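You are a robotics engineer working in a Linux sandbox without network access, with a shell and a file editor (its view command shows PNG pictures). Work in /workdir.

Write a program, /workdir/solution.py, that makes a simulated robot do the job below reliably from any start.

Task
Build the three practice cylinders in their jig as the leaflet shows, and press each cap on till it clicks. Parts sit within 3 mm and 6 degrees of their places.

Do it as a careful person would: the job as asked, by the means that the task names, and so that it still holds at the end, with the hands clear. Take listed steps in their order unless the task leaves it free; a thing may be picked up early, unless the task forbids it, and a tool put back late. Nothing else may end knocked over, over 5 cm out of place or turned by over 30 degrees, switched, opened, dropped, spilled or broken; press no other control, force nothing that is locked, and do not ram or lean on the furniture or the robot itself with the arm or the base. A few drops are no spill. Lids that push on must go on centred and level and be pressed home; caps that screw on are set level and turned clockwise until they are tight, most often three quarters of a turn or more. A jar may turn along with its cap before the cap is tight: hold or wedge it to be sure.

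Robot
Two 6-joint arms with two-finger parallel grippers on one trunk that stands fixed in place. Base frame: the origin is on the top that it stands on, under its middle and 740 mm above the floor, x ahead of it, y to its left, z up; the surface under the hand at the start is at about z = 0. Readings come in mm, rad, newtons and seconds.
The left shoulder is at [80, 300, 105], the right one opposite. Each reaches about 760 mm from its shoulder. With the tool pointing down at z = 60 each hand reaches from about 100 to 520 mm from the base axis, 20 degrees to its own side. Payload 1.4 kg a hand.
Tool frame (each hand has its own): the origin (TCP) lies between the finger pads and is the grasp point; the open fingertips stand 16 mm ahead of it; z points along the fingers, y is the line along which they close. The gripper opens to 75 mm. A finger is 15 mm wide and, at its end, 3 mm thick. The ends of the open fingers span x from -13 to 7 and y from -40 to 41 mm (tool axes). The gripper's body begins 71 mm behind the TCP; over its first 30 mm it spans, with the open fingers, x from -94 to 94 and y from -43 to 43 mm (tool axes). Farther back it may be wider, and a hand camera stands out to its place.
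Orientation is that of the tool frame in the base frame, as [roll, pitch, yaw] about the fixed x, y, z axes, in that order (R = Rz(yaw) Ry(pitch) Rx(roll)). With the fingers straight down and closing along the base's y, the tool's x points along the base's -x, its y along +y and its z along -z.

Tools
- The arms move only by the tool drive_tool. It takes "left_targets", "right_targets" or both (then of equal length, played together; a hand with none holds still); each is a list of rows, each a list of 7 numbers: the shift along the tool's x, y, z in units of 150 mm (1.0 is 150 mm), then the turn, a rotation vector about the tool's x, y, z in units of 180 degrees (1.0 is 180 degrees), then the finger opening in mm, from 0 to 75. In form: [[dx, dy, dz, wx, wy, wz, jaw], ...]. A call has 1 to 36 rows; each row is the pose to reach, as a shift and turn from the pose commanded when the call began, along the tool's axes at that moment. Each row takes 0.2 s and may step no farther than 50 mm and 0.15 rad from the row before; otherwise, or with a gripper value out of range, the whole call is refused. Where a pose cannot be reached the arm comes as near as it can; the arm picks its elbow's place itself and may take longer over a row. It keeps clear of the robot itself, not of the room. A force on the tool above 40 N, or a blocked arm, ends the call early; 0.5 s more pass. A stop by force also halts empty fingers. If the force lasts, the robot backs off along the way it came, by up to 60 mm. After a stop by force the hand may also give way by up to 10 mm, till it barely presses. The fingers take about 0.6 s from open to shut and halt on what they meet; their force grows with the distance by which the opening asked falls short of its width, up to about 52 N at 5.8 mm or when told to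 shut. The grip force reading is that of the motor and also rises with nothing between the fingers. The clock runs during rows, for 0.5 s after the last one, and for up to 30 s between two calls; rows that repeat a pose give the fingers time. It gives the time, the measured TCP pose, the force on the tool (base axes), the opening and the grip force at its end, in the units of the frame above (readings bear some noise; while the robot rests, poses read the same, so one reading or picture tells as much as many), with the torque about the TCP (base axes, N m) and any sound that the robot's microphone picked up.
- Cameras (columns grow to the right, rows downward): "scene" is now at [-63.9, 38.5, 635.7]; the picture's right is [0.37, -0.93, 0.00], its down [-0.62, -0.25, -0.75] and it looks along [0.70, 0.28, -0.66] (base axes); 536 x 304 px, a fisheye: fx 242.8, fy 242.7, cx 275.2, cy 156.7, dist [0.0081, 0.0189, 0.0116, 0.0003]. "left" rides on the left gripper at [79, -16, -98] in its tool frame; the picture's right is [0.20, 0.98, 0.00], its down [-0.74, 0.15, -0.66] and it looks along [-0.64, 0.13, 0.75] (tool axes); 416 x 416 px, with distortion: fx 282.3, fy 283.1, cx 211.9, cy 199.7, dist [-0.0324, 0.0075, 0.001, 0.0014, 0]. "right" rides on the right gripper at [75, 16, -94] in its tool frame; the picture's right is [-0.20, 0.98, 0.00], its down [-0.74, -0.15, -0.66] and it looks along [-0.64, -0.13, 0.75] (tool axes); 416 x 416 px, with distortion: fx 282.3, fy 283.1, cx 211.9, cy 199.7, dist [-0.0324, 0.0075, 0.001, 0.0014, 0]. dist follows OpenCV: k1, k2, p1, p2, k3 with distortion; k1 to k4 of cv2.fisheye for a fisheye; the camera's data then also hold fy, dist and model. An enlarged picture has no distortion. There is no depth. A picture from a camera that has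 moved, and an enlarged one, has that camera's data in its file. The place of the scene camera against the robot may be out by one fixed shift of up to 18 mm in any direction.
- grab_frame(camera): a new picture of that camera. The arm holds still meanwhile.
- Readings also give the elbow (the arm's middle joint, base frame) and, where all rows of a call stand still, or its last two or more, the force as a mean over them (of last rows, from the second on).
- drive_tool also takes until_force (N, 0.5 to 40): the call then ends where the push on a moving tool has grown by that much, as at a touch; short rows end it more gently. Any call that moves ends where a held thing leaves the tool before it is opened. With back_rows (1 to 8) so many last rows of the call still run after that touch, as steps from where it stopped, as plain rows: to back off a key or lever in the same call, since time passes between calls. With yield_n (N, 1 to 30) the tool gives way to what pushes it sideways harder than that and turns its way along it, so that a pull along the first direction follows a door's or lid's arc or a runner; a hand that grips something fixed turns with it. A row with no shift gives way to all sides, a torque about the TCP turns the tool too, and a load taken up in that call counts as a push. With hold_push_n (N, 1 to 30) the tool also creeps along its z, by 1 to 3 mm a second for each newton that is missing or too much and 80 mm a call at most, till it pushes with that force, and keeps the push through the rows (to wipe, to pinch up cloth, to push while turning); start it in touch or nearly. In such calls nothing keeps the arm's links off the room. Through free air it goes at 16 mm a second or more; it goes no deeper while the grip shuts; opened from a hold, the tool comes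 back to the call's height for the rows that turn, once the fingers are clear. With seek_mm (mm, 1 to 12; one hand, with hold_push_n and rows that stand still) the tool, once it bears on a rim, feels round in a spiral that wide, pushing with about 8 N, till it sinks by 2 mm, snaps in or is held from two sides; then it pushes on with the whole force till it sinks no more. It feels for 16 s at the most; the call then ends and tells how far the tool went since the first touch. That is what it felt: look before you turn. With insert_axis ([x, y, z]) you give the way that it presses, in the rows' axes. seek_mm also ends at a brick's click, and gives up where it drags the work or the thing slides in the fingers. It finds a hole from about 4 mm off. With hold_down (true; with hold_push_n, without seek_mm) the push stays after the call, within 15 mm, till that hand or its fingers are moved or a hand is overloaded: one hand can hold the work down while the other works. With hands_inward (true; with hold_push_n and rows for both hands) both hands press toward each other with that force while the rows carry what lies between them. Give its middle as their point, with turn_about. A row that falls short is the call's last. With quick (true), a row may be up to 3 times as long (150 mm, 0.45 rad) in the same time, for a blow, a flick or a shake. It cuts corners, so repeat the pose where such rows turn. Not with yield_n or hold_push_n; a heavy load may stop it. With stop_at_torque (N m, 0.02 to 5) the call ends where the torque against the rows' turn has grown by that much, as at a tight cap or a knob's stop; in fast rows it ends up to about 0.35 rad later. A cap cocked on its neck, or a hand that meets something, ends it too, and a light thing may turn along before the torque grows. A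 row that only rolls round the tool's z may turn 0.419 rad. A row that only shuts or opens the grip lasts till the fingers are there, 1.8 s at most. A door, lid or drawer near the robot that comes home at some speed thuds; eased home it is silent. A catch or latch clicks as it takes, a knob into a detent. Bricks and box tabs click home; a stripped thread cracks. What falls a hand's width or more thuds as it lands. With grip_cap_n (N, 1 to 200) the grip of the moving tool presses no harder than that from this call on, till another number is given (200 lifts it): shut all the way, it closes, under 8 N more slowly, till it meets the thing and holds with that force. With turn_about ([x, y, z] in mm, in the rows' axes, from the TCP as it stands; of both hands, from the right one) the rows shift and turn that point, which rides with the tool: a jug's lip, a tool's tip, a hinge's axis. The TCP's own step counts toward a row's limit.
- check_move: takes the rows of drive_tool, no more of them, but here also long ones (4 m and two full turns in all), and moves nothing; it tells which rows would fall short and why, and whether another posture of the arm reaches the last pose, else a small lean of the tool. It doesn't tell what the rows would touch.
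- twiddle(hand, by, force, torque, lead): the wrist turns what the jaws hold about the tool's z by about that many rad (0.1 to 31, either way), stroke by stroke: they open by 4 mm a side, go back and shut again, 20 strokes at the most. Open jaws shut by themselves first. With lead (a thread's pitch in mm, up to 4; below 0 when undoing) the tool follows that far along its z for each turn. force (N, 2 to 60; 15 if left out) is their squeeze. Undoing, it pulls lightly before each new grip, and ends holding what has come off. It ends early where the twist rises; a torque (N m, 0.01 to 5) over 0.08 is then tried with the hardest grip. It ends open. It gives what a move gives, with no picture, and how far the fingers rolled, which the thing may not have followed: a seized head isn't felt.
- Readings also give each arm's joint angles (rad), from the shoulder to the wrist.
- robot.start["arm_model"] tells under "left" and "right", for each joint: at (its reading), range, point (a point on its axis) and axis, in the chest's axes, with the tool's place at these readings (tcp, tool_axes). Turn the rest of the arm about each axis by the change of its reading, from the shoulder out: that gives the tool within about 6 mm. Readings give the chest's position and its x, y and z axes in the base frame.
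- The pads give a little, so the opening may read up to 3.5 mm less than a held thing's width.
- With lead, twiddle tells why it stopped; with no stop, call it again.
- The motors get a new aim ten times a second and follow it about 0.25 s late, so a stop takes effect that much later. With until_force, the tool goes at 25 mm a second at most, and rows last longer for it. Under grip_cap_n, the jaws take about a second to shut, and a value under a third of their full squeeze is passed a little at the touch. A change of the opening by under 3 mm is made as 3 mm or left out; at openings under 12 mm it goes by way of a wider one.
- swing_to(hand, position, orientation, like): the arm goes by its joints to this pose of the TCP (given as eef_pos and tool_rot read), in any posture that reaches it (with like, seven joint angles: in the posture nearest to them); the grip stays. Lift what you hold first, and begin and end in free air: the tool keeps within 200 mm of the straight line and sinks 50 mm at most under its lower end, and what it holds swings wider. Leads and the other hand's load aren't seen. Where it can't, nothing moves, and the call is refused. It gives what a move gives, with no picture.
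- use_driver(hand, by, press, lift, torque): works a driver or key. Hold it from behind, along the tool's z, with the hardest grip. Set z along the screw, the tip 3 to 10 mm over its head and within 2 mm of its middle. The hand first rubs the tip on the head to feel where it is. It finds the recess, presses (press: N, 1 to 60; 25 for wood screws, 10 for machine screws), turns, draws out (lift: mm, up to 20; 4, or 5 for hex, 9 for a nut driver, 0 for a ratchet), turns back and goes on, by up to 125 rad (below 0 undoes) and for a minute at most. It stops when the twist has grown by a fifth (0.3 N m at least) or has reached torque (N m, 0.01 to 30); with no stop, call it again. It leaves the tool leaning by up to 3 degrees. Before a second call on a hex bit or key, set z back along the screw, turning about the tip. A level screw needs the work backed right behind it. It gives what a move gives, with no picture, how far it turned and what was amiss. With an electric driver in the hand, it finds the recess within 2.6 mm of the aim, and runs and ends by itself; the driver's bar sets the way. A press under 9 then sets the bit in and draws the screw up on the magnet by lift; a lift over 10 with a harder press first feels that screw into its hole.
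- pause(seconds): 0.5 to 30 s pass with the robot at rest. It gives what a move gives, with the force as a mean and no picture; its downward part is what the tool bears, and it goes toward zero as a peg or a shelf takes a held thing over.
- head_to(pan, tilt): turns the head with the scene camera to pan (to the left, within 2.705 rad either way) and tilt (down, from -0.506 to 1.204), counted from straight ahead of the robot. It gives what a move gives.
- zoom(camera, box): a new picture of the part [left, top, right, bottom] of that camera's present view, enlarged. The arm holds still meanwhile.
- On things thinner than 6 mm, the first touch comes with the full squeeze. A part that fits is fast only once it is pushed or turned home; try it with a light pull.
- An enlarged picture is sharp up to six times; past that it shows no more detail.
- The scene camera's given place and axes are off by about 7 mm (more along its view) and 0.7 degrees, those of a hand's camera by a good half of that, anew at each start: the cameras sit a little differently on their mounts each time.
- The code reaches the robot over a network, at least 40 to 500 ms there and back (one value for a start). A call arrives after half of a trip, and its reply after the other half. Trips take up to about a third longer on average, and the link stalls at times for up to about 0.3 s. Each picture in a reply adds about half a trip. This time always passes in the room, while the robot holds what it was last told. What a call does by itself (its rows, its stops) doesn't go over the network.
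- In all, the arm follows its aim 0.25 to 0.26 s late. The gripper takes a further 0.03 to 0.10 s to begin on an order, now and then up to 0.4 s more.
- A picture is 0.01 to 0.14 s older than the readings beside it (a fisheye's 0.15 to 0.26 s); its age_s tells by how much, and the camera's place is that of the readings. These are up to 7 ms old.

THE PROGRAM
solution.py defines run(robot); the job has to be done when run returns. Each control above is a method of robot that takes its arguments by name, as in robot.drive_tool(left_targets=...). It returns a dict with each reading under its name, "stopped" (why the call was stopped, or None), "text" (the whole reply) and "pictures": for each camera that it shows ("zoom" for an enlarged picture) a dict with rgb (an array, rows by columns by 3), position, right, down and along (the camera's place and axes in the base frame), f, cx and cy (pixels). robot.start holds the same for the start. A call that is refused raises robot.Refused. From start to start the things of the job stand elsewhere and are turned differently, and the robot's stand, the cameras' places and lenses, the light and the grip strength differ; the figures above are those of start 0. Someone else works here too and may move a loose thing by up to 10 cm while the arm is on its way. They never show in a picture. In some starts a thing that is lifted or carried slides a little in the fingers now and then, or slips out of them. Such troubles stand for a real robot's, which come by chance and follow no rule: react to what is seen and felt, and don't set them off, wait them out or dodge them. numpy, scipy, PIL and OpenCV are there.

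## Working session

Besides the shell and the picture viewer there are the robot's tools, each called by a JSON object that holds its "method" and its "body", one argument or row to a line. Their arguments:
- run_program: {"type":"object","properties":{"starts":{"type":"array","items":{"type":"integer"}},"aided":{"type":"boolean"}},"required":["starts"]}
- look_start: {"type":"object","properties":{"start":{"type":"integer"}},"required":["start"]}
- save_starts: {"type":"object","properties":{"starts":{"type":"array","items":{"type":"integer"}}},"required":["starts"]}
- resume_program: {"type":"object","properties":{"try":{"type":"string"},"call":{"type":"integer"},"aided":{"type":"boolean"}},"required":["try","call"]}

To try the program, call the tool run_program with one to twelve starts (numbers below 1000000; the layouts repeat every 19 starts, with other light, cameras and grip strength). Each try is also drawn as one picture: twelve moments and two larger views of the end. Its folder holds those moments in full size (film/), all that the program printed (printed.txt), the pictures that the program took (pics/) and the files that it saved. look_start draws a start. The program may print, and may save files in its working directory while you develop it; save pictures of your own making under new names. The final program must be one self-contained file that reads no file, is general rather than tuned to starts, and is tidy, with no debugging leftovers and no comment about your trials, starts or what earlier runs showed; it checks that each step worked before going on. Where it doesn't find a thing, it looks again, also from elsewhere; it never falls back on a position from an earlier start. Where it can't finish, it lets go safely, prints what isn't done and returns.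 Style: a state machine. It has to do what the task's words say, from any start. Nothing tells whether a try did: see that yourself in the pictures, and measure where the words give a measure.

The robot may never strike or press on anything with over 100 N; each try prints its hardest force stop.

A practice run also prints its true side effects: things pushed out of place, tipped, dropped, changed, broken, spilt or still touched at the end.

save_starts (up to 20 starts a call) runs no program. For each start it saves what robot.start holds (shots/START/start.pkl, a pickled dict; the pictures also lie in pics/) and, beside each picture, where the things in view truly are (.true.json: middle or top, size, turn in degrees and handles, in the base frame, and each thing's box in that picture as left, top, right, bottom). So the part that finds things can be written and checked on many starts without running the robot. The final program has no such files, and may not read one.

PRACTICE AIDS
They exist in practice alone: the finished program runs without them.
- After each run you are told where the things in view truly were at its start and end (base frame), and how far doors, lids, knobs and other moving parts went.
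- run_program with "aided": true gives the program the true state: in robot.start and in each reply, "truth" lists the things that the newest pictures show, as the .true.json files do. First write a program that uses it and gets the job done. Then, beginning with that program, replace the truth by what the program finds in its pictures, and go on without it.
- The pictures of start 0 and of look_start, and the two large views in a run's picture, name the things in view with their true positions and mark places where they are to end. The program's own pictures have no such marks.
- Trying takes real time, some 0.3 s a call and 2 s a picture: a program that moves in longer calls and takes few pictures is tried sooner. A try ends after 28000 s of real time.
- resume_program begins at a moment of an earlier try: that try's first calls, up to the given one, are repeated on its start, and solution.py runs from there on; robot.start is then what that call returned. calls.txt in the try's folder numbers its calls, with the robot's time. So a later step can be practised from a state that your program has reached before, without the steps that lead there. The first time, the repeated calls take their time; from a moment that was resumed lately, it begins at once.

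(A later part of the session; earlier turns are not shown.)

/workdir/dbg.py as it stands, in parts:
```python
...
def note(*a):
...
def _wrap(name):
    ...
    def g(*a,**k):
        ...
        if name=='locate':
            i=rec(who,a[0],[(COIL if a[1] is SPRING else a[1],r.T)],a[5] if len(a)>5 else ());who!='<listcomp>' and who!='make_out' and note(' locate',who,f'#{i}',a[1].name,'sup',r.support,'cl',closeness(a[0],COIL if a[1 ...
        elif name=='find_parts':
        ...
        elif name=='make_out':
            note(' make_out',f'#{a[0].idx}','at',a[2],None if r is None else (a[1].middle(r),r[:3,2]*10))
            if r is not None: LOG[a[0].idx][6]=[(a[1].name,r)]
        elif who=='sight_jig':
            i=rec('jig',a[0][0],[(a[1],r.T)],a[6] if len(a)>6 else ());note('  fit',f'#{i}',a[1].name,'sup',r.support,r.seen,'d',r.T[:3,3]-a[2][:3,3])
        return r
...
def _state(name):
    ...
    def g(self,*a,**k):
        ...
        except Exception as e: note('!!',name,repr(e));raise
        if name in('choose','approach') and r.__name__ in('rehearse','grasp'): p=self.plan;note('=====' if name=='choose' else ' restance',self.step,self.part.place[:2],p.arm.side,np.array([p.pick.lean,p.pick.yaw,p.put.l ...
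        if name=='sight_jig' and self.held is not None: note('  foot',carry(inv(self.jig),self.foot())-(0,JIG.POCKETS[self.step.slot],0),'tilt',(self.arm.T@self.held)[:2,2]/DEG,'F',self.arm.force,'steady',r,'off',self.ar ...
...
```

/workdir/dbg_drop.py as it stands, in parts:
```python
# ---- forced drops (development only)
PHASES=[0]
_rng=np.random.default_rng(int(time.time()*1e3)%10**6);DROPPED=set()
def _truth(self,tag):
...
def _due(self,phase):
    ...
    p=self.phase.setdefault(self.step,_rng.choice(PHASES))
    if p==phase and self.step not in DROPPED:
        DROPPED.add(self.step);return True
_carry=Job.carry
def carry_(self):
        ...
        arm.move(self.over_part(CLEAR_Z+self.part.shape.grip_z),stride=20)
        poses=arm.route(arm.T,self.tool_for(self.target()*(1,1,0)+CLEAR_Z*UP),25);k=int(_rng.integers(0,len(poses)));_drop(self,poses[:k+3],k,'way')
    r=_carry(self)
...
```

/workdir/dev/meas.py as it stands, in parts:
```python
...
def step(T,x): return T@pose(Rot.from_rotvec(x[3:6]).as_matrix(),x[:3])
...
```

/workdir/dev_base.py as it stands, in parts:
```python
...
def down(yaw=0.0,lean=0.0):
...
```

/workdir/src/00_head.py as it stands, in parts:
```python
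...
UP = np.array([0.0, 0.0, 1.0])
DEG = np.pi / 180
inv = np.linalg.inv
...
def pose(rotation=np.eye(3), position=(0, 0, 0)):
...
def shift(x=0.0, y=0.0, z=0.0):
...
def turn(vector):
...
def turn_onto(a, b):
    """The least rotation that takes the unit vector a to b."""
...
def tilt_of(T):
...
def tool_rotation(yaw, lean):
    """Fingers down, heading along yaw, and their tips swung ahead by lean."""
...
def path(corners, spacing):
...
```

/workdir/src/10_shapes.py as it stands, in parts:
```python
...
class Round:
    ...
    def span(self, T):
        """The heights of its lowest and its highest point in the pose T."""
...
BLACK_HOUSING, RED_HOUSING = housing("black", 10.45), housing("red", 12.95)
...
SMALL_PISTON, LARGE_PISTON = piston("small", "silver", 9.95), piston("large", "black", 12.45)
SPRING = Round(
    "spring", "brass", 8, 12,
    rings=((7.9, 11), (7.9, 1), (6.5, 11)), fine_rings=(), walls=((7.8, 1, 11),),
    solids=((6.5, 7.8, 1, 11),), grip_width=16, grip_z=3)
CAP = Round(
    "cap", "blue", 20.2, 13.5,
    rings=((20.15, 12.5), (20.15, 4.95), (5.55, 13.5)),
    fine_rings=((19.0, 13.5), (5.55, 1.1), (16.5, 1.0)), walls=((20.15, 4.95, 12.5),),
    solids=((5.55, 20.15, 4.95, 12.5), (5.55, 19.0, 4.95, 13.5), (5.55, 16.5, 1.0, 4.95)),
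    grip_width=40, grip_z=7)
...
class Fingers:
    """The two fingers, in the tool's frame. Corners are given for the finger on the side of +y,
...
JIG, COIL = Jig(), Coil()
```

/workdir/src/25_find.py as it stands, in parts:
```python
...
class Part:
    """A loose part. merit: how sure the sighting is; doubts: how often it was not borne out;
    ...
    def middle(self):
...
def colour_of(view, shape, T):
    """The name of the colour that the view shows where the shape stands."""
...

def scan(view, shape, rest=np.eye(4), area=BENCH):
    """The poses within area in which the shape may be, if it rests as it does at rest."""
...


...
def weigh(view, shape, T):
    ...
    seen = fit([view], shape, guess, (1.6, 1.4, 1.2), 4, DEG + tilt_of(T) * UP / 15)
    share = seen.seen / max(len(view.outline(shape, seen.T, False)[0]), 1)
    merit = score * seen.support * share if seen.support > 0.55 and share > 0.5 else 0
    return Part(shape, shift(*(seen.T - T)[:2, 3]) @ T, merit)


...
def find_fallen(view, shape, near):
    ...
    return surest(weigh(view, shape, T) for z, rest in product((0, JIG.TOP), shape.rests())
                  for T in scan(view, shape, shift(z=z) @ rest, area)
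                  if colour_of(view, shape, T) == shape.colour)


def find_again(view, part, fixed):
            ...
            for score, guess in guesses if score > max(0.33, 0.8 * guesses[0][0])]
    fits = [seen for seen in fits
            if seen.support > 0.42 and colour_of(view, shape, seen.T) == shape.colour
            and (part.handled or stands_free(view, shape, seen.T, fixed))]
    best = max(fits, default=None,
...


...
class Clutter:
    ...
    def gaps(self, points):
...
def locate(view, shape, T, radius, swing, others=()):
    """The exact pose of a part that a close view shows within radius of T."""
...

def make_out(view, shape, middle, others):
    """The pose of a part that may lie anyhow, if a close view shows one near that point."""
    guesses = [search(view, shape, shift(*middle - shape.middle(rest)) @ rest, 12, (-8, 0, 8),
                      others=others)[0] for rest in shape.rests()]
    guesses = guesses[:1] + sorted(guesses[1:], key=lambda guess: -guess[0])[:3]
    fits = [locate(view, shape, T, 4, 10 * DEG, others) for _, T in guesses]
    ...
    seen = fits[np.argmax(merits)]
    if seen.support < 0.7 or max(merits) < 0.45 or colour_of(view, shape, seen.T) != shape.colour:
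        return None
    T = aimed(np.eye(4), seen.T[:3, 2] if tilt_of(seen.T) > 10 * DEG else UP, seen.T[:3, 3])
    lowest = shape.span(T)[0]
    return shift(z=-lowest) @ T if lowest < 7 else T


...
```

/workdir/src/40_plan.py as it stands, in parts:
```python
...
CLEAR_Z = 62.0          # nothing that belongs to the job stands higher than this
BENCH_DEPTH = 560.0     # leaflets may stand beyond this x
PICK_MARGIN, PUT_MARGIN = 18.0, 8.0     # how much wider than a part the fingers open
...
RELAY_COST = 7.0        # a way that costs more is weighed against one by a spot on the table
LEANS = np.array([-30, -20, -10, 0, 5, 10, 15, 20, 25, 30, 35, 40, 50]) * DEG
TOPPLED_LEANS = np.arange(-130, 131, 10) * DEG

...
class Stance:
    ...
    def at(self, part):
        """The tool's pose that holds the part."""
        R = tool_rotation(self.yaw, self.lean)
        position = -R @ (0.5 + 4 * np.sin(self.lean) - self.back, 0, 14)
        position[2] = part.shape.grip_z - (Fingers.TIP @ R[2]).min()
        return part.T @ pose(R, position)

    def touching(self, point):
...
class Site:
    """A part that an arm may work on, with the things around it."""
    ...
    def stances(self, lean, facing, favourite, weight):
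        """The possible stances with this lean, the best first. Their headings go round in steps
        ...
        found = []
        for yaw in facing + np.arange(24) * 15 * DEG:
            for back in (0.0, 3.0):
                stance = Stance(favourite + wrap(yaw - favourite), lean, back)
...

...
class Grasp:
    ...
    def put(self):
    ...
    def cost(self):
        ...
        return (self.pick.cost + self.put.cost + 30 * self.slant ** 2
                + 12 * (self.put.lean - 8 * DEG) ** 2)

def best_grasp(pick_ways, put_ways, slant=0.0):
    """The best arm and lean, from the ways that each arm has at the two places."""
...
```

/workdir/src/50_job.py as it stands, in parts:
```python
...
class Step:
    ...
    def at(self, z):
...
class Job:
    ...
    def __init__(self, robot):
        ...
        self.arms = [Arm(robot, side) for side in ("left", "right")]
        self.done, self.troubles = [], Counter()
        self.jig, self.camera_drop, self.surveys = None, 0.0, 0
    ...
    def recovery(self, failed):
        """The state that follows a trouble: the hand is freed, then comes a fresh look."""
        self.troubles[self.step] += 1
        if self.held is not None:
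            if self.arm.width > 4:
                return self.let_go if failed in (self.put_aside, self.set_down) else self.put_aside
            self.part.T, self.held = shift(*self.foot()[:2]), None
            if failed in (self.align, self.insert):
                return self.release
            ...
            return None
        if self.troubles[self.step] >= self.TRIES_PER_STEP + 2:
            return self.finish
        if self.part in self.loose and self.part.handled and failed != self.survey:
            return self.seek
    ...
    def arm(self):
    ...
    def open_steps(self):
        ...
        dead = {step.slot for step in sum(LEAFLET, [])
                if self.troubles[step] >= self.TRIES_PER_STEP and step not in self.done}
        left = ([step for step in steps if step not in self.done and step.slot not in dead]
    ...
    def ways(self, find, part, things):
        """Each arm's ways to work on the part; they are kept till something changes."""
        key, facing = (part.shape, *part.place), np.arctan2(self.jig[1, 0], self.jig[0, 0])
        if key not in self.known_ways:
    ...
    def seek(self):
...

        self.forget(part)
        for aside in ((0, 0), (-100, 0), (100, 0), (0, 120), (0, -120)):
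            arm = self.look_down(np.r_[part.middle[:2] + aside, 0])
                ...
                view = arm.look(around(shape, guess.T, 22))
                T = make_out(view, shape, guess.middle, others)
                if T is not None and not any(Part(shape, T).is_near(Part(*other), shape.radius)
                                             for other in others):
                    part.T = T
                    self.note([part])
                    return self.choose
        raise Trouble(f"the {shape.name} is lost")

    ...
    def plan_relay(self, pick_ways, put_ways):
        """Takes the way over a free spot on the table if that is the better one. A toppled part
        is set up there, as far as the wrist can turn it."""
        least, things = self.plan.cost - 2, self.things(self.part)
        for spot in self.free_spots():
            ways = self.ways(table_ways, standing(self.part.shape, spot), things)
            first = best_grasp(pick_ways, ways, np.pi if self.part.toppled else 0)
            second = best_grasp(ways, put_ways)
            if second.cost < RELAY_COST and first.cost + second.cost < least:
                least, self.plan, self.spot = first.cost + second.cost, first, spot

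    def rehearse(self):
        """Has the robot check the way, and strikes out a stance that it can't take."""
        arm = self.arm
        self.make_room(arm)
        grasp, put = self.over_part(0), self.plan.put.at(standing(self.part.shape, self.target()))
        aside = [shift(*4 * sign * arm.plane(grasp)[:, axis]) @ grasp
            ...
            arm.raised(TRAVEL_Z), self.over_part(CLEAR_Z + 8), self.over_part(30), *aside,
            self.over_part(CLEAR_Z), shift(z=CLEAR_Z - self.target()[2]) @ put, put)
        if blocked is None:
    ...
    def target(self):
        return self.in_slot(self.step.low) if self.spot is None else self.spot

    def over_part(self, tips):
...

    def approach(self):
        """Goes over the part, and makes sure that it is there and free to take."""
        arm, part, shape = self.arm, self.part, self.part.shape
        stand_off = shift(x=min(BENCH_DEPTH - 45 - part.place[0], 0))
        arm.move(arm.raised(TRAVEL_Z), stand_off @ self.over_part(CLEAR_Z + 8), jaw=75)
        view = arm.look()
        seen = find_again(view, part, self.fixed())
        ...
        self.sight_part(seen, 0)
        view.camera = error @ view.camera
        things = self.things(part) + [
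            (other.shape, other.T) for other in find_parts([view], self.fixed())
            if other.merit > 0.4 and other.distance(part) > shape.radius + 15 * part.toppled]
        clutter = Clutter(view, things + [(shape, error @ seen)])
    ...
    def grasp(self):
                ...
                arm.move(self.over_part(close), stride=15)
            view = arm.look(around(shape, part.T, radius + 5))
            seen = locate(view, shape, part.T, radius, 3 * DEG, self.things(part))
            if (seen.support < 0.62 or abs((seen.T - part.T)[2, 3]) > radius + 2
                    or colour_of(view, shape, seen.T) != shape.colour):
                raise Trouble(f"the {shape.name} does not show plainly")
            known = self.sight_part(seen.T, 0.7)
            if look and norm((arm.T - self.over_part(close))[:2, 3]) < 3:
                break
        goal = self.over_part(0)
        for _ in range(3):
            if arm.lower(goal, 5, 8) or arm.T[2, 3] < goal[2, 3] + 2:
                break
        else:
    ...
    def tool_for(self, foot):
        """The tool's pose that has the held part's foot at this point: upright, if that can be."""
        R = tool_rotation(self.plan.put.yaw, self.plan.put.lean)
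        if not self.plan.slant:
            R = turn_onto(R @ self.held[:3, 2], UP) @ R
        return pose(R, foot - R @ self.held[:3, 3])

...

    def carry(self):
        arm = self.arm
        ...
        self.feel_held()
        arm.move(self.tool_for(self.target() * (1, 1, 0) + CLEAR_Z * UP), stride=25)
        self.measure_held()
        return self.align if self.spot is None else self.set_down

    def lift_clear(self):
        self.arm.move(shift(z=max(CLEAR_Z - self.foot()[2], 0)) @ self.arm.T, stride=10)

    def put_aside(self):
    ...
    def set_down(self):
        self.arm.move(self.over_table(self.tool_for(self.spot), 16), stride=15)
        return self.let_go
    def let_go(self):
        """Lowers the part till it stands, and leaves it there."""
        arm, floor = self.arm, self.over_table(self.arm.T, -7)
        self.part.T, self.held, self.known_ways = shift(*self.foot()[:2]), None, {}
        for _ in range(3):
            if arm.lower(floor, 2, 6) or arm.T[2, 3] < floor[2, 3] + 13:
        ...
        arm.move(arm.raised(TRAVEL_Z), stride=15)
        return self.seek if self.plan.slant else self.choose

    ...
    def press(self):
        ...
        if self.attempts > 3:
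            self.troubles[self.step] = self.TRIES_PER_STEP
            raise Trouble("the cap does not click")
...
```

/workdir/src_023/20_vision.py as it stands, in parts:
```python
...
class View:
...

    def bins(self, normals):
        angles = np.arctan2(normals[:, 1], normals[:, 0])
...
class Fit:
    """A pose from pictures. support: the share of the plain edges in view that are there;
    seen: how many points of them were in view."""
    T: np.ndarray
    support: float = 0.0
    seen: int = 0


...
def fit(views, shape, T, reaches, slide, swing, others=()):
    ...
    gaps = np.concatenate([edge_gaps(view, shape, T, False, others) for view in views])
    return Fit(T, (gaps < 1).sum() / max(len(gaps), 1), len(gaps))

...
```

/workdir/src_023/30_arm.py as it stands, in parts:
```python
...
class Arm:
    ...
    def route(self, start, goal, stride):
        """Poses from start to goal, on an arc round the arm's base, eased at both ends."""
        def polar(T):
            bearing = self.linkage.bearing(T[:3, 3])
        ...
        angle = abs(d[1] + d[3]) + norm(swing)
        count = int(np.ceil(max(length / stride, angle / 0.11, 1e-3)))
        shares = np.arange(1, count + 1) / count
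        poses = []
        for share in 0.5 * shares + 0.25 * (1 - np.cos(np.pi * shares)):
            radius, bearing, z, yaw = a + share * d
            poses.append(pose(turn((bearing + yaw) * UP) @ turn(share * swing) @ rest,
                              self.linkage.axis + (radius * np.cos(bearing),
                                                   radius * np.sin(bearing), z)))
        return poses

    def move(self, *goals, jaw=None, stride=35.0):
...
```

View /workdir/pics/m.png

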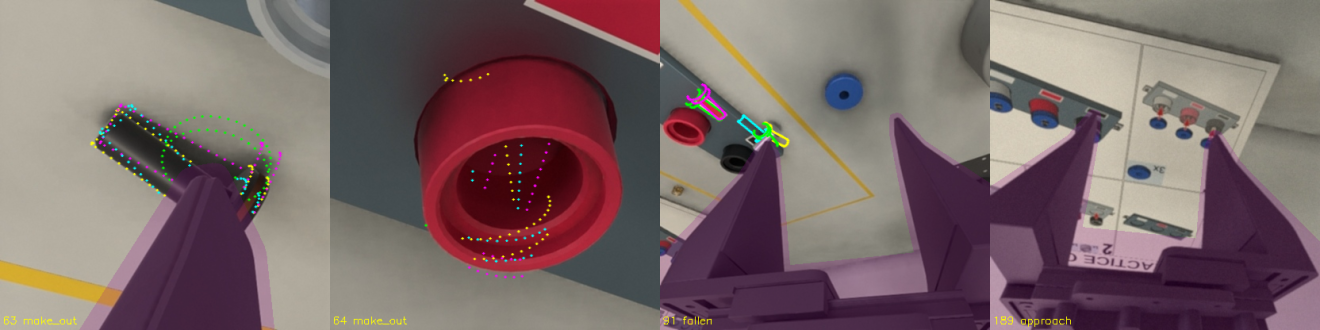

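```bash
cd /workdir; cat > dev/sub.py <<'E'
def sub(path, pairs):
    s=open(path).read()
    for a,b in pairs:
        assert s.count(a)==1,(path,s.count(a),a)
        s=s.replace(a,b)
    open(path,'w').write(s)
E
python3 - <<'E'
import sys;sys.path.append('dev');from sub import sub
sub('src/20_vision.py',[
('''    def bins(self, normals):''','''    def share(self, shape, T):
        """How much of the shape's outline is in view."""
        shown = self.cells(self.project(self.outline(shape, T, False)[0]))[1]
        return shown.sum() / max(len(shown), 1)

    def bins(self, normals):'''),
('''    """A pose from pictures. support: the share of the plain edges in view that are there;
    seen: how many points of them were in view."""
    T: np.ndarray
    support: float = 0.0
    seen: int = 0
''','''    """A pose from pictures. support: the share of the plain edges in view that are there."""
    T: np.ndarray
    support: float = 0.0
'''),
('return Fit(T, (gaps < 1).sum() / max(len(gaps), 1), len(gaps))','return Fit(T, (gaps < 1).sum() / max(len(gaps), 1))'),
])
sub('src/25_find.py',[
('    share = seen.seen / max(len(view.outline(shape, seen.T, False)[0]), 1)\n','    share = view.share(shape, seen.T)\n'),
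('''    fits = [seen for seen in fits
            if seen.support > 0.42 and colour_of(view, shape, seen.T) == shape.colour
''','''    fits = [seen for seen in fits if seen.support > 0.42 and has_colour(view, shape, seen.T)
'''),
('''def scan(view, shape, rest''','''def has_colour(view, shape, T):
    """Whether the colour there fits the shape. One that lies may mirror another in its foot."""
    colour = colour_of(view, shape, T)
    return colour == shape.colour or colour is None and tilt_of(T) > 45 * DEG


def scan(view, shape, rest'''),
('''                  for T in scan(view, shape, shift(z=z) @ rest, area)
                  if colour_of(view, shape, T) == shape.colour)
''','''                  for T in scan(view, shape, shift(z=z) @ rest, area)
                  if colour_of(view, shape, T) == shape.colour)
'''),
('''def make_out(view, shape, middle, others):
    """The pose of a part that may lie anyhow, if a close view shows one near that point."""
    guesses = [search(view, shape, shift(*middle - shape.middle(rest)) @ rest, 12, (-8, 0, 8),
                      others=others)[0] for rest in shape.rests()]
''','''def make_out(view, part, others):
    """The pose of a part that may lie anyhow, if a close view shows it near where it is thought."""
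    shape, floor = part.shape, part.shape.span(part.T)[0]
    guesses = [search(view, shape, shift(*(part.middle - shape.middle(rest))[:2], floor) @ rest,
                      12, (-8, 0, 8), others=others)[0] for rest in shape.rests()]
'''),
('''    if seen.support < 0.7 or max(merits) < 0.45 or colour_of(view, shape, seen.T) != shape.colour:
        return None
''','''    if (seen.support < 0.7 or max(merits) < 0.45 or view.share(shape, seen.T) < 0.7
            or not has_colour(view, shape, seen.T)):
        return None
'''),
('''    lowest = shape.span(T)[0]
    return shift(z=-lowest) @ T if lowest < 7 else T
''','''    on_jig = JIG.gaps(carry(inv(others[0][1]), [shape.middle(T) * (1, 1, 0)]))[0] < 8
    return T if on_jig else shift(z=-shape.span(T)[0]) @ T
'''),
])
sub('src/30_arm.py',[
('''        """Poses from start to goal, on an arc round the arm's base, eased at both ends."""
''','''        """Poses from start to goal, on an arc round the arm's base, eased at both ends. High over
        the bench the fingers swing outward on the way if the wrist needs that."""
'''),
('''        count = int(np.ceil(max(length / stride, angle / 0.11, 1e-3)))
        shares = np.arange(1, count + 1) / count
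        poses = []
        for share in 0.5 * shares + 0.25 * (1 - np.cos(np.pi * shares)):
            radius, bearing, z, yaw = a + share * d
            poses.append(pose(turn((bearing + yaw) * UP) @ turn(share * swing) @ rest,
                              self.linkage.axis + (radius * np.cos(bearing),
                                                   radius * np.sin(bearing), z)))
        return poses
''','''
        def poses(bulge):
            count = int(np.ceil(max(length / stride, (angle + 3 * bulge) / 0.11, 1e-3)))
            shares = np.arange(1, count + 1) / count
            for share in 0.5 * shares + 0.25 * (1 - np.cos(np.pi * shares)):
                radius, bearing, z, yaw = a + share * d
                outward = turn([0, -bulge * np.sin(np.pi * share), 0])
                yield pose(turn(bearing * UP), self.linkage.axis) @ pose(
                    outward @ turn(yaw * UP) @ turn(share * swing) @ rest, (radius, 0, z))

        for bulge in np.array([0, 10, 20, 30] if min(a[2], b[2]) > 70 else []) * DEG:
            if all(self.linkage.posture(self.as_read(T))[0] > 0 for T in poses(bulge)):
                return list(poses(bulge))
        return list(poses(0))
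'''),
])
sub('src/40_plan.py',[
('''LEANS = np.array([-30, -20,''','''RIGHTING_SLANT = 21 * DEG   # let go at no more than this, a part settles upright
LEANS = np.array([-40, -30, -20,'''),
('TOPPLED_LEANS = np.arange(-130, 131, 10) * DEG','TOPPLED_LEANS = np.r_[-90:-39:10, 50:121:10] * DEG'),
('''        """The tool's pose that holds the part."""
''','''        """The tool's pose that holds the part; round one that lies, the fingers reach well down."""
'''),
('''        return part.T @ pose(R, position)
''','''        T = part.T @ pose(R, position)
        if part.toppled:
            tips = part.shape.span(part.T)[0] + max(part.shape.radius - 10, 1.5)
            T[2, 3] += tips - carry(T, Fingers.TIP)[:, 2].min()
        return T
'''),
('''        for yaw in facing + np.arange(24) * 15 * DEG:
''','''        for yaw in facing + np.arange(0, 360, 180 if self.part.toppled else 15) * DEG:
'''),
('''+ 12 * (self.put.lean - 8 * DEG) ** 2)''','''+ 12 * min(abs(self.put.lean - 8 * DEG), 42 * DEG) ** 2)'''),
])
sub('src/50_job.py',[
('self.done, self.troubles = [], Counter()','self.done, self.tries = [], Counter()'),
('''        self.troubles[self.step] += 1
        if self.held''','''        self.tries[self.step] += 1
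        if self.held'''),
('if self.troubles[self.step] >= self.TRIES_PER_STEP + 2:','if self.tries[self.step] >= self.TRIES_PER_STEP + 2:'),
('if self.troubles[step] >= self.TRIES_PER_STEP and','if self.tries[step] >= self.TRIES_PER_STEP and'),
('self.troubles[self.step] = self.TRIES_PER_STEP','self.tries[self.step] = self.TRIES_PER_STEP'),
('self.part.handled and failed != self.survey:','self.part.handled and failed not in (self.survey, self.seek):'),
('''        key, facing = (part.shape, *part.place), np''','''        key, facing = (part.shape, *part.T.flat), np'''),
('''        self.forget(part)
        for aside in''','''        for aside in'''),
('''                T = make_out(view, shape, guess.middle, others)
''','''                T = make_out(view, guess, others)
'''),
('''                    part.T = T
                    self.note([part])
                    return self.choose
        raise''','''                    part.T, self.known_ways = T, {}
                    return self.choose
        self.forget(part)
        raise'''),
('''        """Takes the way over a free spot on the table if that is the better one. A toppled part
        is set up there, as far as the wrist can turn it."""
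        least, things = self.plan.cost - 2, self.things(self.part)
        for spot in self.free_spots():
            ways = self.ways(table_ways, standing(self.part.shape, spot), things)
            first = best_grasp(pick_ways, ways, np.pi if self.part.toppled else 0)
            second = best_grasp(ways, put_ways)
            if second.cost < RELAY_COST and first.cost + second.cost < least:
                least, self.plan, self.spot = first.cost + second.cost, first, spot
''','''        """Takes the way over a free spot on the table if that is the better one. A toppled part
        is stood up there, or first laid down there the way round that the wrist needs."""
        shape, things, least = self.part.shape, self.things(self.part), self.plan.cost - 2
        slant = RIGHTING_SLANT * self.part.toppled
        for place in self.free_spots():
            upright = self.ways(table_ways, standing(shape, place), things)
            last = best_grasp(upright, put_ways).cost
            rests = shape.rests()[::3 if self.part.toppled else 99] if last < RELAY_COST else []
            for spot in (Part(shape, shift(*place) @ rest) for rest in rests):
                ways = self.ways(table_ways, spot, things)
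                first = best_grasp(pick_ways, ways, 0 if spot.toppled else slant)
                between = best_grasp(ways, upright, slant).cost if spot.toppled else 0
                if first.cost + between + last < least:
                    least, self.plan, self.spot = first.cost + between + last, first, spot
'''),
('''self.plan.put.at(standing(self.part.shape, self.target()))''','''self.plan.put.at(self.target())'''),
('shift(z=CLEAR_Z - self.target()[2]) @ put, put)','shift(z=CLEAR_Z - self.target().place[2]) @ put, put)'),
('''        return self.in_slot(self.step.low) if self.spot is None else self.spot
''','''        """The part as it will be where it is let go."""
        return self.spot or standing(self.step.shape, self.in_slot(self.step.low))
'''),
('''    def approach(self):''','''    def look_closely(self, radius):
        """The same, from an enlarged picture in which the part has to show plainly."""
        part, shape = self.part, self.part.shape
        view = self.arm.look(around(shape, part.T, radius + 5))
        seen = locate(view, shape, part.T, radius, 3 * DEG, self.things(part))
        if (seen.support < 0.62 or abs((seen.T - part.T)[2, 3]) > radius + 2
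                or not has_colour(view, shape, seen.T)):
            raise Trouble(f"the {shape.name} does not show plainly")
        return self.sight_part(seen.T, 0.7)

    def approach(self):'''),
('''        stand_off = shift(x=min(BENCH_DEPTH - 45 - part.place[0], 0))
        arm.move(arm.raised(TRAVEL_Z), stand_off @ self.over_part(CLEAR_Z + 8), jaw=75)
''','''        stand_off = max(part.place[0] + 45 - BENCH_DEPTH, 0)
        arm.move(arm.raised(TRAVEL_Z), shift(-stand_off) @ self.over_part(CLEAR_Z + 8), jaw=75)
'''),
('''        view.camera = error @ view.camera
''','''        view.camera = error @ view.camera
        if stand_off > 15:
            self.look_closely(12)
'''),
('''            view = arm.look(around(shape, part.T, radius + 5))
            seen = locate(view, shape, part.T, radius, 3 * DEG, self.things(part))
            if (seen.support < 0.62 or abs((seen.T - part.T)[2, 3]) > radius + 2
                    or colour_of(view, shape, seen.T) != shape.colour):
                raise Trouble(f"the {shape.name} does not show plainly")
            known = self.sight_part(seen.T, 0.7)
''','''            known = self.look_closely(radius)
'''),
('''        for _ in range(3):
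            if arm.lower(goal, 5, 8) or arm.T[2, 3] < goal[2, 3] + 2:
''','''        for force in (8, 8, 10, 12):
            if arm.lower(goal, 5, force) or arm.T[2, 3] < goal[2, 3] + 2:
'''),
('''        """The tool's pose that has the held part's foot at this point: upright, if that can be."""
        R = tool_rotation(self.plan.put.yaw, self.plan.put.lean)
        if not self.plan.slant:
            R = turn_onto(R @ self.held[:3, 2], UP) @ R
''','''        """The tool's pose that has the held part's foot at this point, and the part as it will be
        let go."""
        target = self.target().T[:3, :3]
        R = target @ tool_rotation(self.plan.put.yaw, self.plan.put.lean)
        if not self.plan.slant:
            R = turn_onto(R @ self.held[:3, 2], target[:, 2]) @ R
'''),
('''        arm.move(self.tool_for(self.target() * (1, 1, 0) + CLEAR_Z * UP), stride=25)
        self.measure_held()
        return self.align if self.spot is None else self.set_down
''','''        arm.move(self.over_table(self.tool_for(self.target().place), CLEAR_Z), stride=25)
        if not (self.spot and self.part.toppled):
            self.measure_held()
        return self.set_down if self.spot else self.align
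'''),
('''        self.arm.move(shift(z=max(CLEAR_Z - self.foot()[2], 0)) @ self.arm.T, stride=10)
''','''        self.arm.move(self.over_table(self.arm.T, CLEAR_Z), stride=10)
'''),
('''        for spot in self.free_spots():
            bearing = arm.linkage.bearing(spot)
            site = Site(arm, standing(self.part.shape, spot), PICK_MARGIN, things)
            puts = site.stances(self.plan.put.lean, bearing, bearing, 0.5)
            if puts and puts[0].cost < RELAY_COST:
                self.spot, self.plan.puts = spot, puts
                arm.move(self.tool_for(spot + CLEAR_Z * UP), stride=25)
                return self.set_down
''','''        for place in self.free_spots():
            spot, bearing = standing(self.part.shape, place), arm.linkage.bearing(place)
            site = Site(arm, spot, PICK_MARGIN, things)
            puts = site.stances(self.plan.put.lean, bearing, bearing, 0.5)
            if puts and puts[0].cost < RELAY_COST:
                self.spot, self.plan.puts = spot, puts
                arm.move(self.tool_for(place + CLEAR_Z * UP), stride=25)
                return self.set_down
'''),
('self.over_table(self.tool_for(self.spot), 16)','self.over_table(self.tool_for(self.spot.place), 16)'),
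('''        arm, floor = self.arm, self.over_table(self.arm.T, -7)
        self.part.T, self.held, self.known_ways = shift(*self.foot()[:2]), None, {}
''','''        arm, floor, toppled = self.arm, self.over_table(self.arm.T, -7), self.part.toppled
        self.tries[self.step] += 1
        self.lose_hold()
'''),
('return self.seek if self.plan.slant else self.choose','return self.seek if toppled else self.choose'),
('''            self.part.T, self.held = shift(*self.foot()[:2]), None
''','''            self.lose_hold()
'''),
('''    def carry(self):''','''    def lose_hold(self):
        """Takes the part to be on the table now, right under where it was held."""
        self.part.T = shift(*self.part.shape.middle(self.arm.T @ self.held)[:2])
        self.held, self.known_ways = None, {}

    def carry(self):'''),
])
sub('dbg.py',[(",r.seen,'d',r.T[:3,3]-a[2][:3,3],'tilt'",",'d',r.T[:3,3]-a[2][:3,3],'tilt'"),("r.support,r.seen,'d'","r.support,'d'"),
("""note(' make_out',f'#{a[0].idx}','at',a[2],None if r is None else (a[1].middle(r),r[:3,2]*10))""","""note(' make_out',f'#{a[0].idx}','at',a[1].middle,None if r is None else (a[1].shape.middle(r),r[:3,2]*10))"""),
("LOG[a[0].idx][6]=[(a[1].name,r)]","LOG[a[0].idx][6]=[(a[1].shape.name,r)]"),
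("'spot',self.spot)","'spot',self.spot and (self.spot.place,self.spot.T[:3,2]))")])
sub('dbg_drop.py',[("self.tool_for(self.target()*(1,1,0)+CLEAR_Z*UP)","self.over_table(self.tool_for(self.target().place),CLEAR_Z)"),
("    if p==phase and self.step not in DROPPED:","    if p==phase and self.step not in DROPPED and self.part not in DROPPED and self.step.shape.name.split()[-1] in KINDS:"),
("DROPPED.add(self.step)","DROPPED.update((self.step,self.part))"),("PHASES=[0]\n","PHASES=[0];KINDS=['piston'];STOP='spring'\n")])
open('dbg_drop.py','a').write('''
_open=Job.open_steps
def open_(self):
    s=_open(self);return [] if s and s[0].shape.name==STOP else s
Job.open_steps=open_
''')
E
awk 'length>100{print FILENAME":"FNR}' src/*.py; ./build.sh dbg.py dbg_drop.py; cd dev; python3 - <<'E'
from lib import *
for s in (SMALL_PISTON,LARGE_PISTON,SPRING,RED_HOUSING,CAP): print(s.name,np.round(s.span(s.rests()[1]),2),np.round(s.span(np.eye(4)),1),tilt_of(s.rests()[1])/DEG)
E
```

```text
1878 solution.py
small piston [-0.11 20.28] [ 0. 38.] 98.88065915052023
large piston [-0.01 25.31] [ 0. 38.] 103.19061071220685
spring [-0.03 15.9 ] [ 1. 11.] 91.90915243299636
red housing [-0.   39.96] [ 0. 26.] 90.1432391503683
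cap [-0.01 40.34] [ 1.  13.5] 90.38196620472903
```

{"method": "run_program", "body": {
  "starts": [5,9,2,3],
  "aided": true
}}

```text
start 5: the program ran to its end; ended at 532 s after 302 calls; force stops 0; side effects: none; picture: runs/027_start5/film.png
truly, at the start (base frame, mm): cylinder housing middle [403.0, -36.0, 13.0], turned 117.0 degrees; small piston middle [402.0, 251.0, 19.0], turned 92.0 degrees; cylinder housing middle [252.0, 120.0, 13.0], turned -21.0 degrees; large piston middle [156.0, 211.0, 19.0], turned 126.0 degrees; cylinder housing middle [417.0, 130.0, 13.0], turned -90.0 degrees; large piston middle [172.0, 31.0, 19.0], turned 155.0 degrees; cylinder cap middle [289.0, -289.0, 7.0], turned -26.0 degrees; cylinder cap middle [483.0, -94.0, 7.0], turned -83.0 degrees; cylinder cap middle [94.0, -123.0, 7.0], turned -97.0 degrees; blanking block middle [370.0, -436.0, 14.0], turned -90.0 degrees; seal plate middle [280.0, -434.0, 12.0], turned -90.0 degrees; solenoid valve middle [370.0, -494.0, 26.0], turned -90.0 degrees; valve coil middle [450.0, -500.0, 14.0], turned -90.0 degrees; seal plate middle [280.0, -602.0, 12.0], turned -90.0 degrees; cylinder leaflet middle [644.0, -35.0, 133.0], turned -85.0 degrees
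truly, at the end (base frame, mm): cylinder housing middle [333.0, 29.0, 19.0], turned 87.0 degrees; small piston middle [333.0, 29.0, 28.0], turned -172.0 degrees; cylinder housing middle [333.0, -40.0, 19.0], turned 1.0 degrees; large piston middle [333.0, -40.0, 28.0], turned 70.0 degrees; cylinder housing middle [333.0, -110.0, 19.0], turned -88.0 degrees; cylinder cap middle [289.0, -289.0, 7.0], turned -26.0 degrees; cylinder cap middle [483.0, -94.0, 7.0], turned -83.0 degrees; cylinder cap middle [94.0, -123.0, 7.0], turned -97.0 degrees; seal plate middle [280.0, -434.0, 12.0], turned -90.0 degrees; blanking block middle [370.0, -436.0, 14.0], turned -90.0 degrees; seal plate middle [280.0, -490.0, 12.0], turned -90.0 degrees; solenoid valve middle [370.0, -494.0, 26.0], turned -90.0 degrees; seal plate middle [280.0, -546.0, 12.0], turned -90.0 degrees; solenoid valve middle [370.0, -552.0, 26.0], turned -90.0 degrees; valve coil middle [450.0, -500.0, 14.0], turned -90.0 degrees; seal plate middle [280.0, -602.0, 12.0], turned -90.0 degrees
Trouble in 'approach': the red housing is not where it was
Done: black housing of the black cylinder
Done: red housing of the red cylinder
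Done: silver housing of the silver cylinder
Trouble in 'carry': forced drop
Done: large piston of the silver cylinder
Trouble in 'carry': forced drop
Trouble in 'carry': forced drop
Done: small piston of the black cylinder
Trouble in 'approach': the large piston is not where it was
Trouble in 'approach': the large piston is not where it was
Trouble in 'approach': the large piston is not where it was
Trouble in 'approach': the large piston is not where it was
Done: large piston of the red cylinder
Not done: spring of the black cylinder
Not done: spring of the red cylinder
Not done: spring of the silver cylinder
Not done: cap of the black cylinder
Not done: cap of the red cylinder
Not done: cap of the silver cylinder
cpu 207

start 9: the program ran to its end; ended at 1026 s after 544 calls; force stops 0; side effects: none; picture: runs/027_start9/film.png
truly, at the start (base frame, mm): cylinder housing middle [381.0, 190.0, 13.0], turned -94.0 degrees; small piston middle [383.0, 19.0, 19.0], turned -123.0 degrees; cylinder housing middle [277.0, 263.0, 13.0], turned -58.0 degrees; large piston middle [431.0, 280.0, 19.0], turned -75.0 degrees; cylinder housing middle [389.0, 124.0, 13.0], turned -40.0 degrees; large piston middle [445.0, 409.0, 19.0], turned 3.0 degrees; cylinder cap middle [183.0, -138.0, 7.0], turned -41.0 degrees; cylinder cap middle [179.0, 24.0, 7.0], turned 91.0 degrees; cylinder cap middle [359.0, -66.0, 7.0], turned 67.0 degrees; valve coil middle [400.0, -350.0, 14.0], turned -90.0 degrees; blanking block middle [320.0, -286.0, 14.0], turned -90.0 degrees; solenoid valve middle [320.0, -344.0, 26.0], turned -90.0 degrees; valve coil middle [400.0, -410.0, 14.0], turned -90.0 degrees; solenoid valve middle [320.0, -402.0, 26.0], turned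 -90.0 degrees; seal plate middle [230.0, -284.0, 12.0], turned -90.0 degrees; valve coil middle [400.0, -470.0, 14.0], turned -90.0 degrees
truly, at the end (base frame, mm): cylinder housing middle [284.0, 180.0, 19.0], turned -50.0 degrees; cylinder housing middle [283.0, 110.0, 19.0], turned 16.0 degrees; large piston middle [282.0, 109.0, 28.0], turned -75.0 degrees; cylinder housing middle [283.0, 40.0, 19.0], turned -13.0 degrees; large piston middle [428.0, 364.0, 9.0], turned -23.0 degrees; cylinder cap middle [183.0, -138.0, 7.0], turned -41.0 degrees; cylinder cap middle [179.0, 24.0, 7.0], turned 91.0 degrees; cylinder cap middle [359.0, -66.0, 7.0], turned 67.0 degrees; solenoid valve middle [320.0, -344.0, 26.0], turned -90.0 degrees; solenoid valve middle [320.0, -402.0, 26.0], turned -90.0 degrees; seal plate middle [230.0, -340.0, 12.0], turned -90.0 degrees; seal plate middle [230.0, -396.0, 12.0], turned -90.0 degrees; blanking block middle [320.0, -286.0, 14.0], turned -90.0 degrees; seal plate middle [230.0, -284.0, 12.0], turned -90.0 degrees; solenoid valve middle [320.0, -460.0, 26.0], turned -90.0 degrees; seal plate middle [230.0, -452.0, 12.0], turned -90.0 degrees
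Done: black housing of the black cylinder
Done: silver housing of the silver cylinder
Done: red housing of the red cylinder
Trouble in 'carry': forced drop
Trouble in 'seek': the large piston is lost
Trouble in 'approach': the large piston is not where it was
Done: large piston of the red cylinder
Trouble in 'carry': forced drop
Done: small piston of the black cylinder
Trouble in 'sweep': no large piston is to be found
Trouble in 'approach': the large piston is not where it was
Trouble in 'approach': the large piston is not where it was
Trouble in 'sweep': no large piston is to be found
Trouble in 'sweep': no large piston is to be found
Trouble in 'sweep': no large piston is to be found
Trouble in 'approach': the large piston is not where it was
Trouble in 'approach': the large piston is not where it was
Trouble in 'approach': the large piston is not where it was
Not done: large piston of the silver cylinder
Not done: spring of the black cylinder
Not done: spring of the red cylinder
Not done: spring of the silver cylinder
Not done: cap of the black cylinder
Not done: cap of the red cylinder
Not done: cap of the silver cylinder
cpu 347

start 2: the program ran to its end; ended at 571 s after 282 calls; force stops 0; side effects: none; picture: runs/027_start2/film.png
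truly, at the start (base frame, mm): cylinder housing middle [468.0, 105.0, 13.0], turned -28.0 degrees; small piston middle [347.0, 136.0, 19.0], turned 104.0 degrees; piston spring middle [497.0, -332.0, 6.0], turned -37.0 degrees; cylinder housing middle [152.0, 10.0, 13.0], turned 58.0 degrees; large piston middle [430.0, -34.0, 19.0], turned -15.0 degrees; cylinder housing middle [149.0, -183.0, 13.0], turned 123.0 degrees; large piston middle [480.0, 4.0, 19.0], turned 49.0 degrees; piston spring middle [405.0, -242.0, 6.0], turned -27.0 degrees; cylinder cap middle [478.0, -181.0, 7.0], turned -86.0 degrees; cylinder cap middle [265.0, -137.0, 7.0], turned 126.0 degrees; cylinder cap middle [225.0, -343.0, 7.0], turned 36.0 degrees; cylinder leaflet middle [661.0, -264.0, 133.0], turned -90.0 degrees; seal plate middle [280.0, -590.0, 12.0], turned -90.0 degrees; solenoid valve middle [370.0, -652.0, 26.0], turned -90.0 degrees; seal plate middle [280.0, -646.0, 12.0], turned -90.0 degrees; solenoid valve middle [370.0, -710.0, 26.0], turned -90.0 degrees
truly, at the end (base frame, mm): cylinder housing middle [333.0, -70.0, 19.0], turned -14.0 degrees; cylinder housing middle [333.0, -140.0, 19.0], turned -16.0 degrees; large piston middle [448.0, 7.0, 9.0], turned -26.0 degrees; cylinder housing middle [333.0, -210.0, 19.0], turned 109.0 degrees; cylinder cap middle [478.0, -181.0, 7.0], turned -86.0 degrees; cylinder cap middle [265.0, -137.0, 7.0], turned 126.0 degrees; cylinder cap middle [225.0, -343.0, 7.0], turned 36.0 degrees; seal plate middle [280.0, -534.0, 12.0], turned -90.0 degrees; blanking block middle [370.0, -536.0, 14.0], turned -90.0 degrees; seal plate middle [280.0, -590.0, 12.0], turned -90.0 degrees; solenoid valve middle [370.0, -594.0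, 26.0], turned -90.0 degrees; seal plate middle [280.0, -646.0, 12.0], turned -90.0 degrees; valve coil middle [450.0, -600.0, 14.0], turned -90.0 degrees
Done: red housing of the red cylinder
Done: silver housing of the silver cylinder
Done: black housing of the black cylinder
Trouble in 'carry': forced drop
Trouble in 'carry': forced drop
Done: small piston of the black cylinder
Trouble in 'carry': forced drop
Done: large piston of the red cylinder
Trouble in 'approach': the large piston is not where it was
Trouble in 'approach': the large piston is not where it was
Trouble in 'approach': the large piston is not where it was
Trouble in 'approach': the large piston is not where it was
Trouble in 'approach': the large piston is not where it was
Trouble in 'approach': the large piston is not where it was
Trouble in 'approach': the large piston is not where it was
Trouble in 'approach': the large piston is not where it was
Trouble in 'approach': the large piston is not where it was
Not done: large piston of the silver cylinder
Not done: spring of the black cylinder
Not done: spring of the red cylinder
Not done: spring of the silver cylinder
Not done: cap of the black cylinder
Not done: cap of the red cylinder
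Not done: cap of the silver cylinder
cpu 180

start 3: the program ran to its end; ended at 1150 s after 554 calls; force stops 0; side effects: none; picture: runs/027_start3/film.png
truly, at the start (base frame, mm): cylinder housing middle [455.0, 162.0, 13.0], turned -173.0 degrees; small piston middle [256.0, -120.0, 19.0], turned 103.0 degrees; cylinder housing middle [424.0, -46.0, 13.0], turned 93.0 degrees; large piston middle [267.0, 109.0, 19.0], turned -18.0 degrees; cylinder housing middle [170.0, 197.0, 13.0], turned 91.0 degrees; large piston middle [120.0, 131.0, 19.0], turned 103.0 degrees; cylinder cap middle [440.0, -257.0, 7.0], turned -96.0 degrees; cylinder cap middle [467.0, -164.0, 7.0], turned 174.0 degrees; cylinder cap middle [315.0, -285.0, 7.0], turned 55.0 degrees; blanking block middle [370.0, -436.0, 14.0], turned -90.0 degrees; seal plate middle [280.0, -434.0, 12.0], turned -90.0 degrees; solenoid valve middle [370.0, -494.0, 26.0], turned -90.0 degrees; valve coil middle [450.0, -500.0, 14.0], turned -90.0 degrees; valve coil middle [450.0, -560.0, 14.0], turned -90.0 degrees; seal plate middle [280.0, -602.0, 12.0], turned -90.0 degrees; cylinder leaflet middle [644.0, -33.0, 133.0], turned -91.0 degrees
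truly, at the end (base frame, mm): cylinder housing middle [333.0, 30.0, 19.0], turned -152.0 degrees; cylinder housing middle [333.0, -40.0, 19.0], turned 64.0 degrees; cylinder housing middle [333.0, -110.0, 19.0], turned 16.0 degrees; large piston middle [124.0, 181.0, 9.0], turned -154.0 degrees; cylinder cap middle [440.0, -257.0, 7.0], turned -96.0 degrees; cylinder cap middle [467.0, -164.0, 7.0], turned 174.0 degrees; cylinder cap middle [315.0, -285.0, 7.0], turned 55.0 degrees; seal plate middle [280.0, -434.0, 12.0], turned -90.0 degrees; blanking block middle [370.0, -436.0, 14.0], turned -90.0 degrees; seal plate middle [280.0, -490.0, 12.0], turned -90.0 degrees; solenoid valve middle [370.0, -494.0, 26.0], turned -90.0 degrees; seal plate middle [280.0, -546.0, 12.0], turned -90.0 degrees; solenoid valve middle [370.0, -552.0, 26.0], turned -90.0 degrees; valve coil middle [450.0, -500.0, 14.0], turned -90.0 degrees; seal plate middle [280.0, -602.0, 12.0], turned -90.0 degrees; valve coil middle [450.0, -560.0, 14.0], turned -90.0 degrees
Done: black housing of the black cylinder
Done: red housing of the red cylinder
Done: silver housing of the silver cylinder
Trouble in 'carry': forced drop
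Done: large piston of the red cylinder
Trouble in 'carry': forced drop
Done: small piston of the black cylinder
Trouble in 'carry': forced drop
Trouble in 'choose': no way to take the large piston
Trouble in 'choose': no way to take the large piston
Trouble in 'choose': no way to take the large piston
Trouble in 'seek': the large piston is lost
Trouble in 'sweep': no large piston is to be found
Trouble in 'sweep': no large piston is to be found
Trouble in 'sweep': no large piston is to be found
Trouble in 'sweep': no large piston is to be found
Trouble in 'sweep': no large piston is to be found
Not done: large piston of the silver cylinder
Not done: spring of the black cylinder
Not done: spring of the red cylinder
Not done: spring of the silver cylinder
Not done: cap of the black cylinder
Not done: cap of the red cylinder
Not done: cap of the silver cylinder
cpu 373
```

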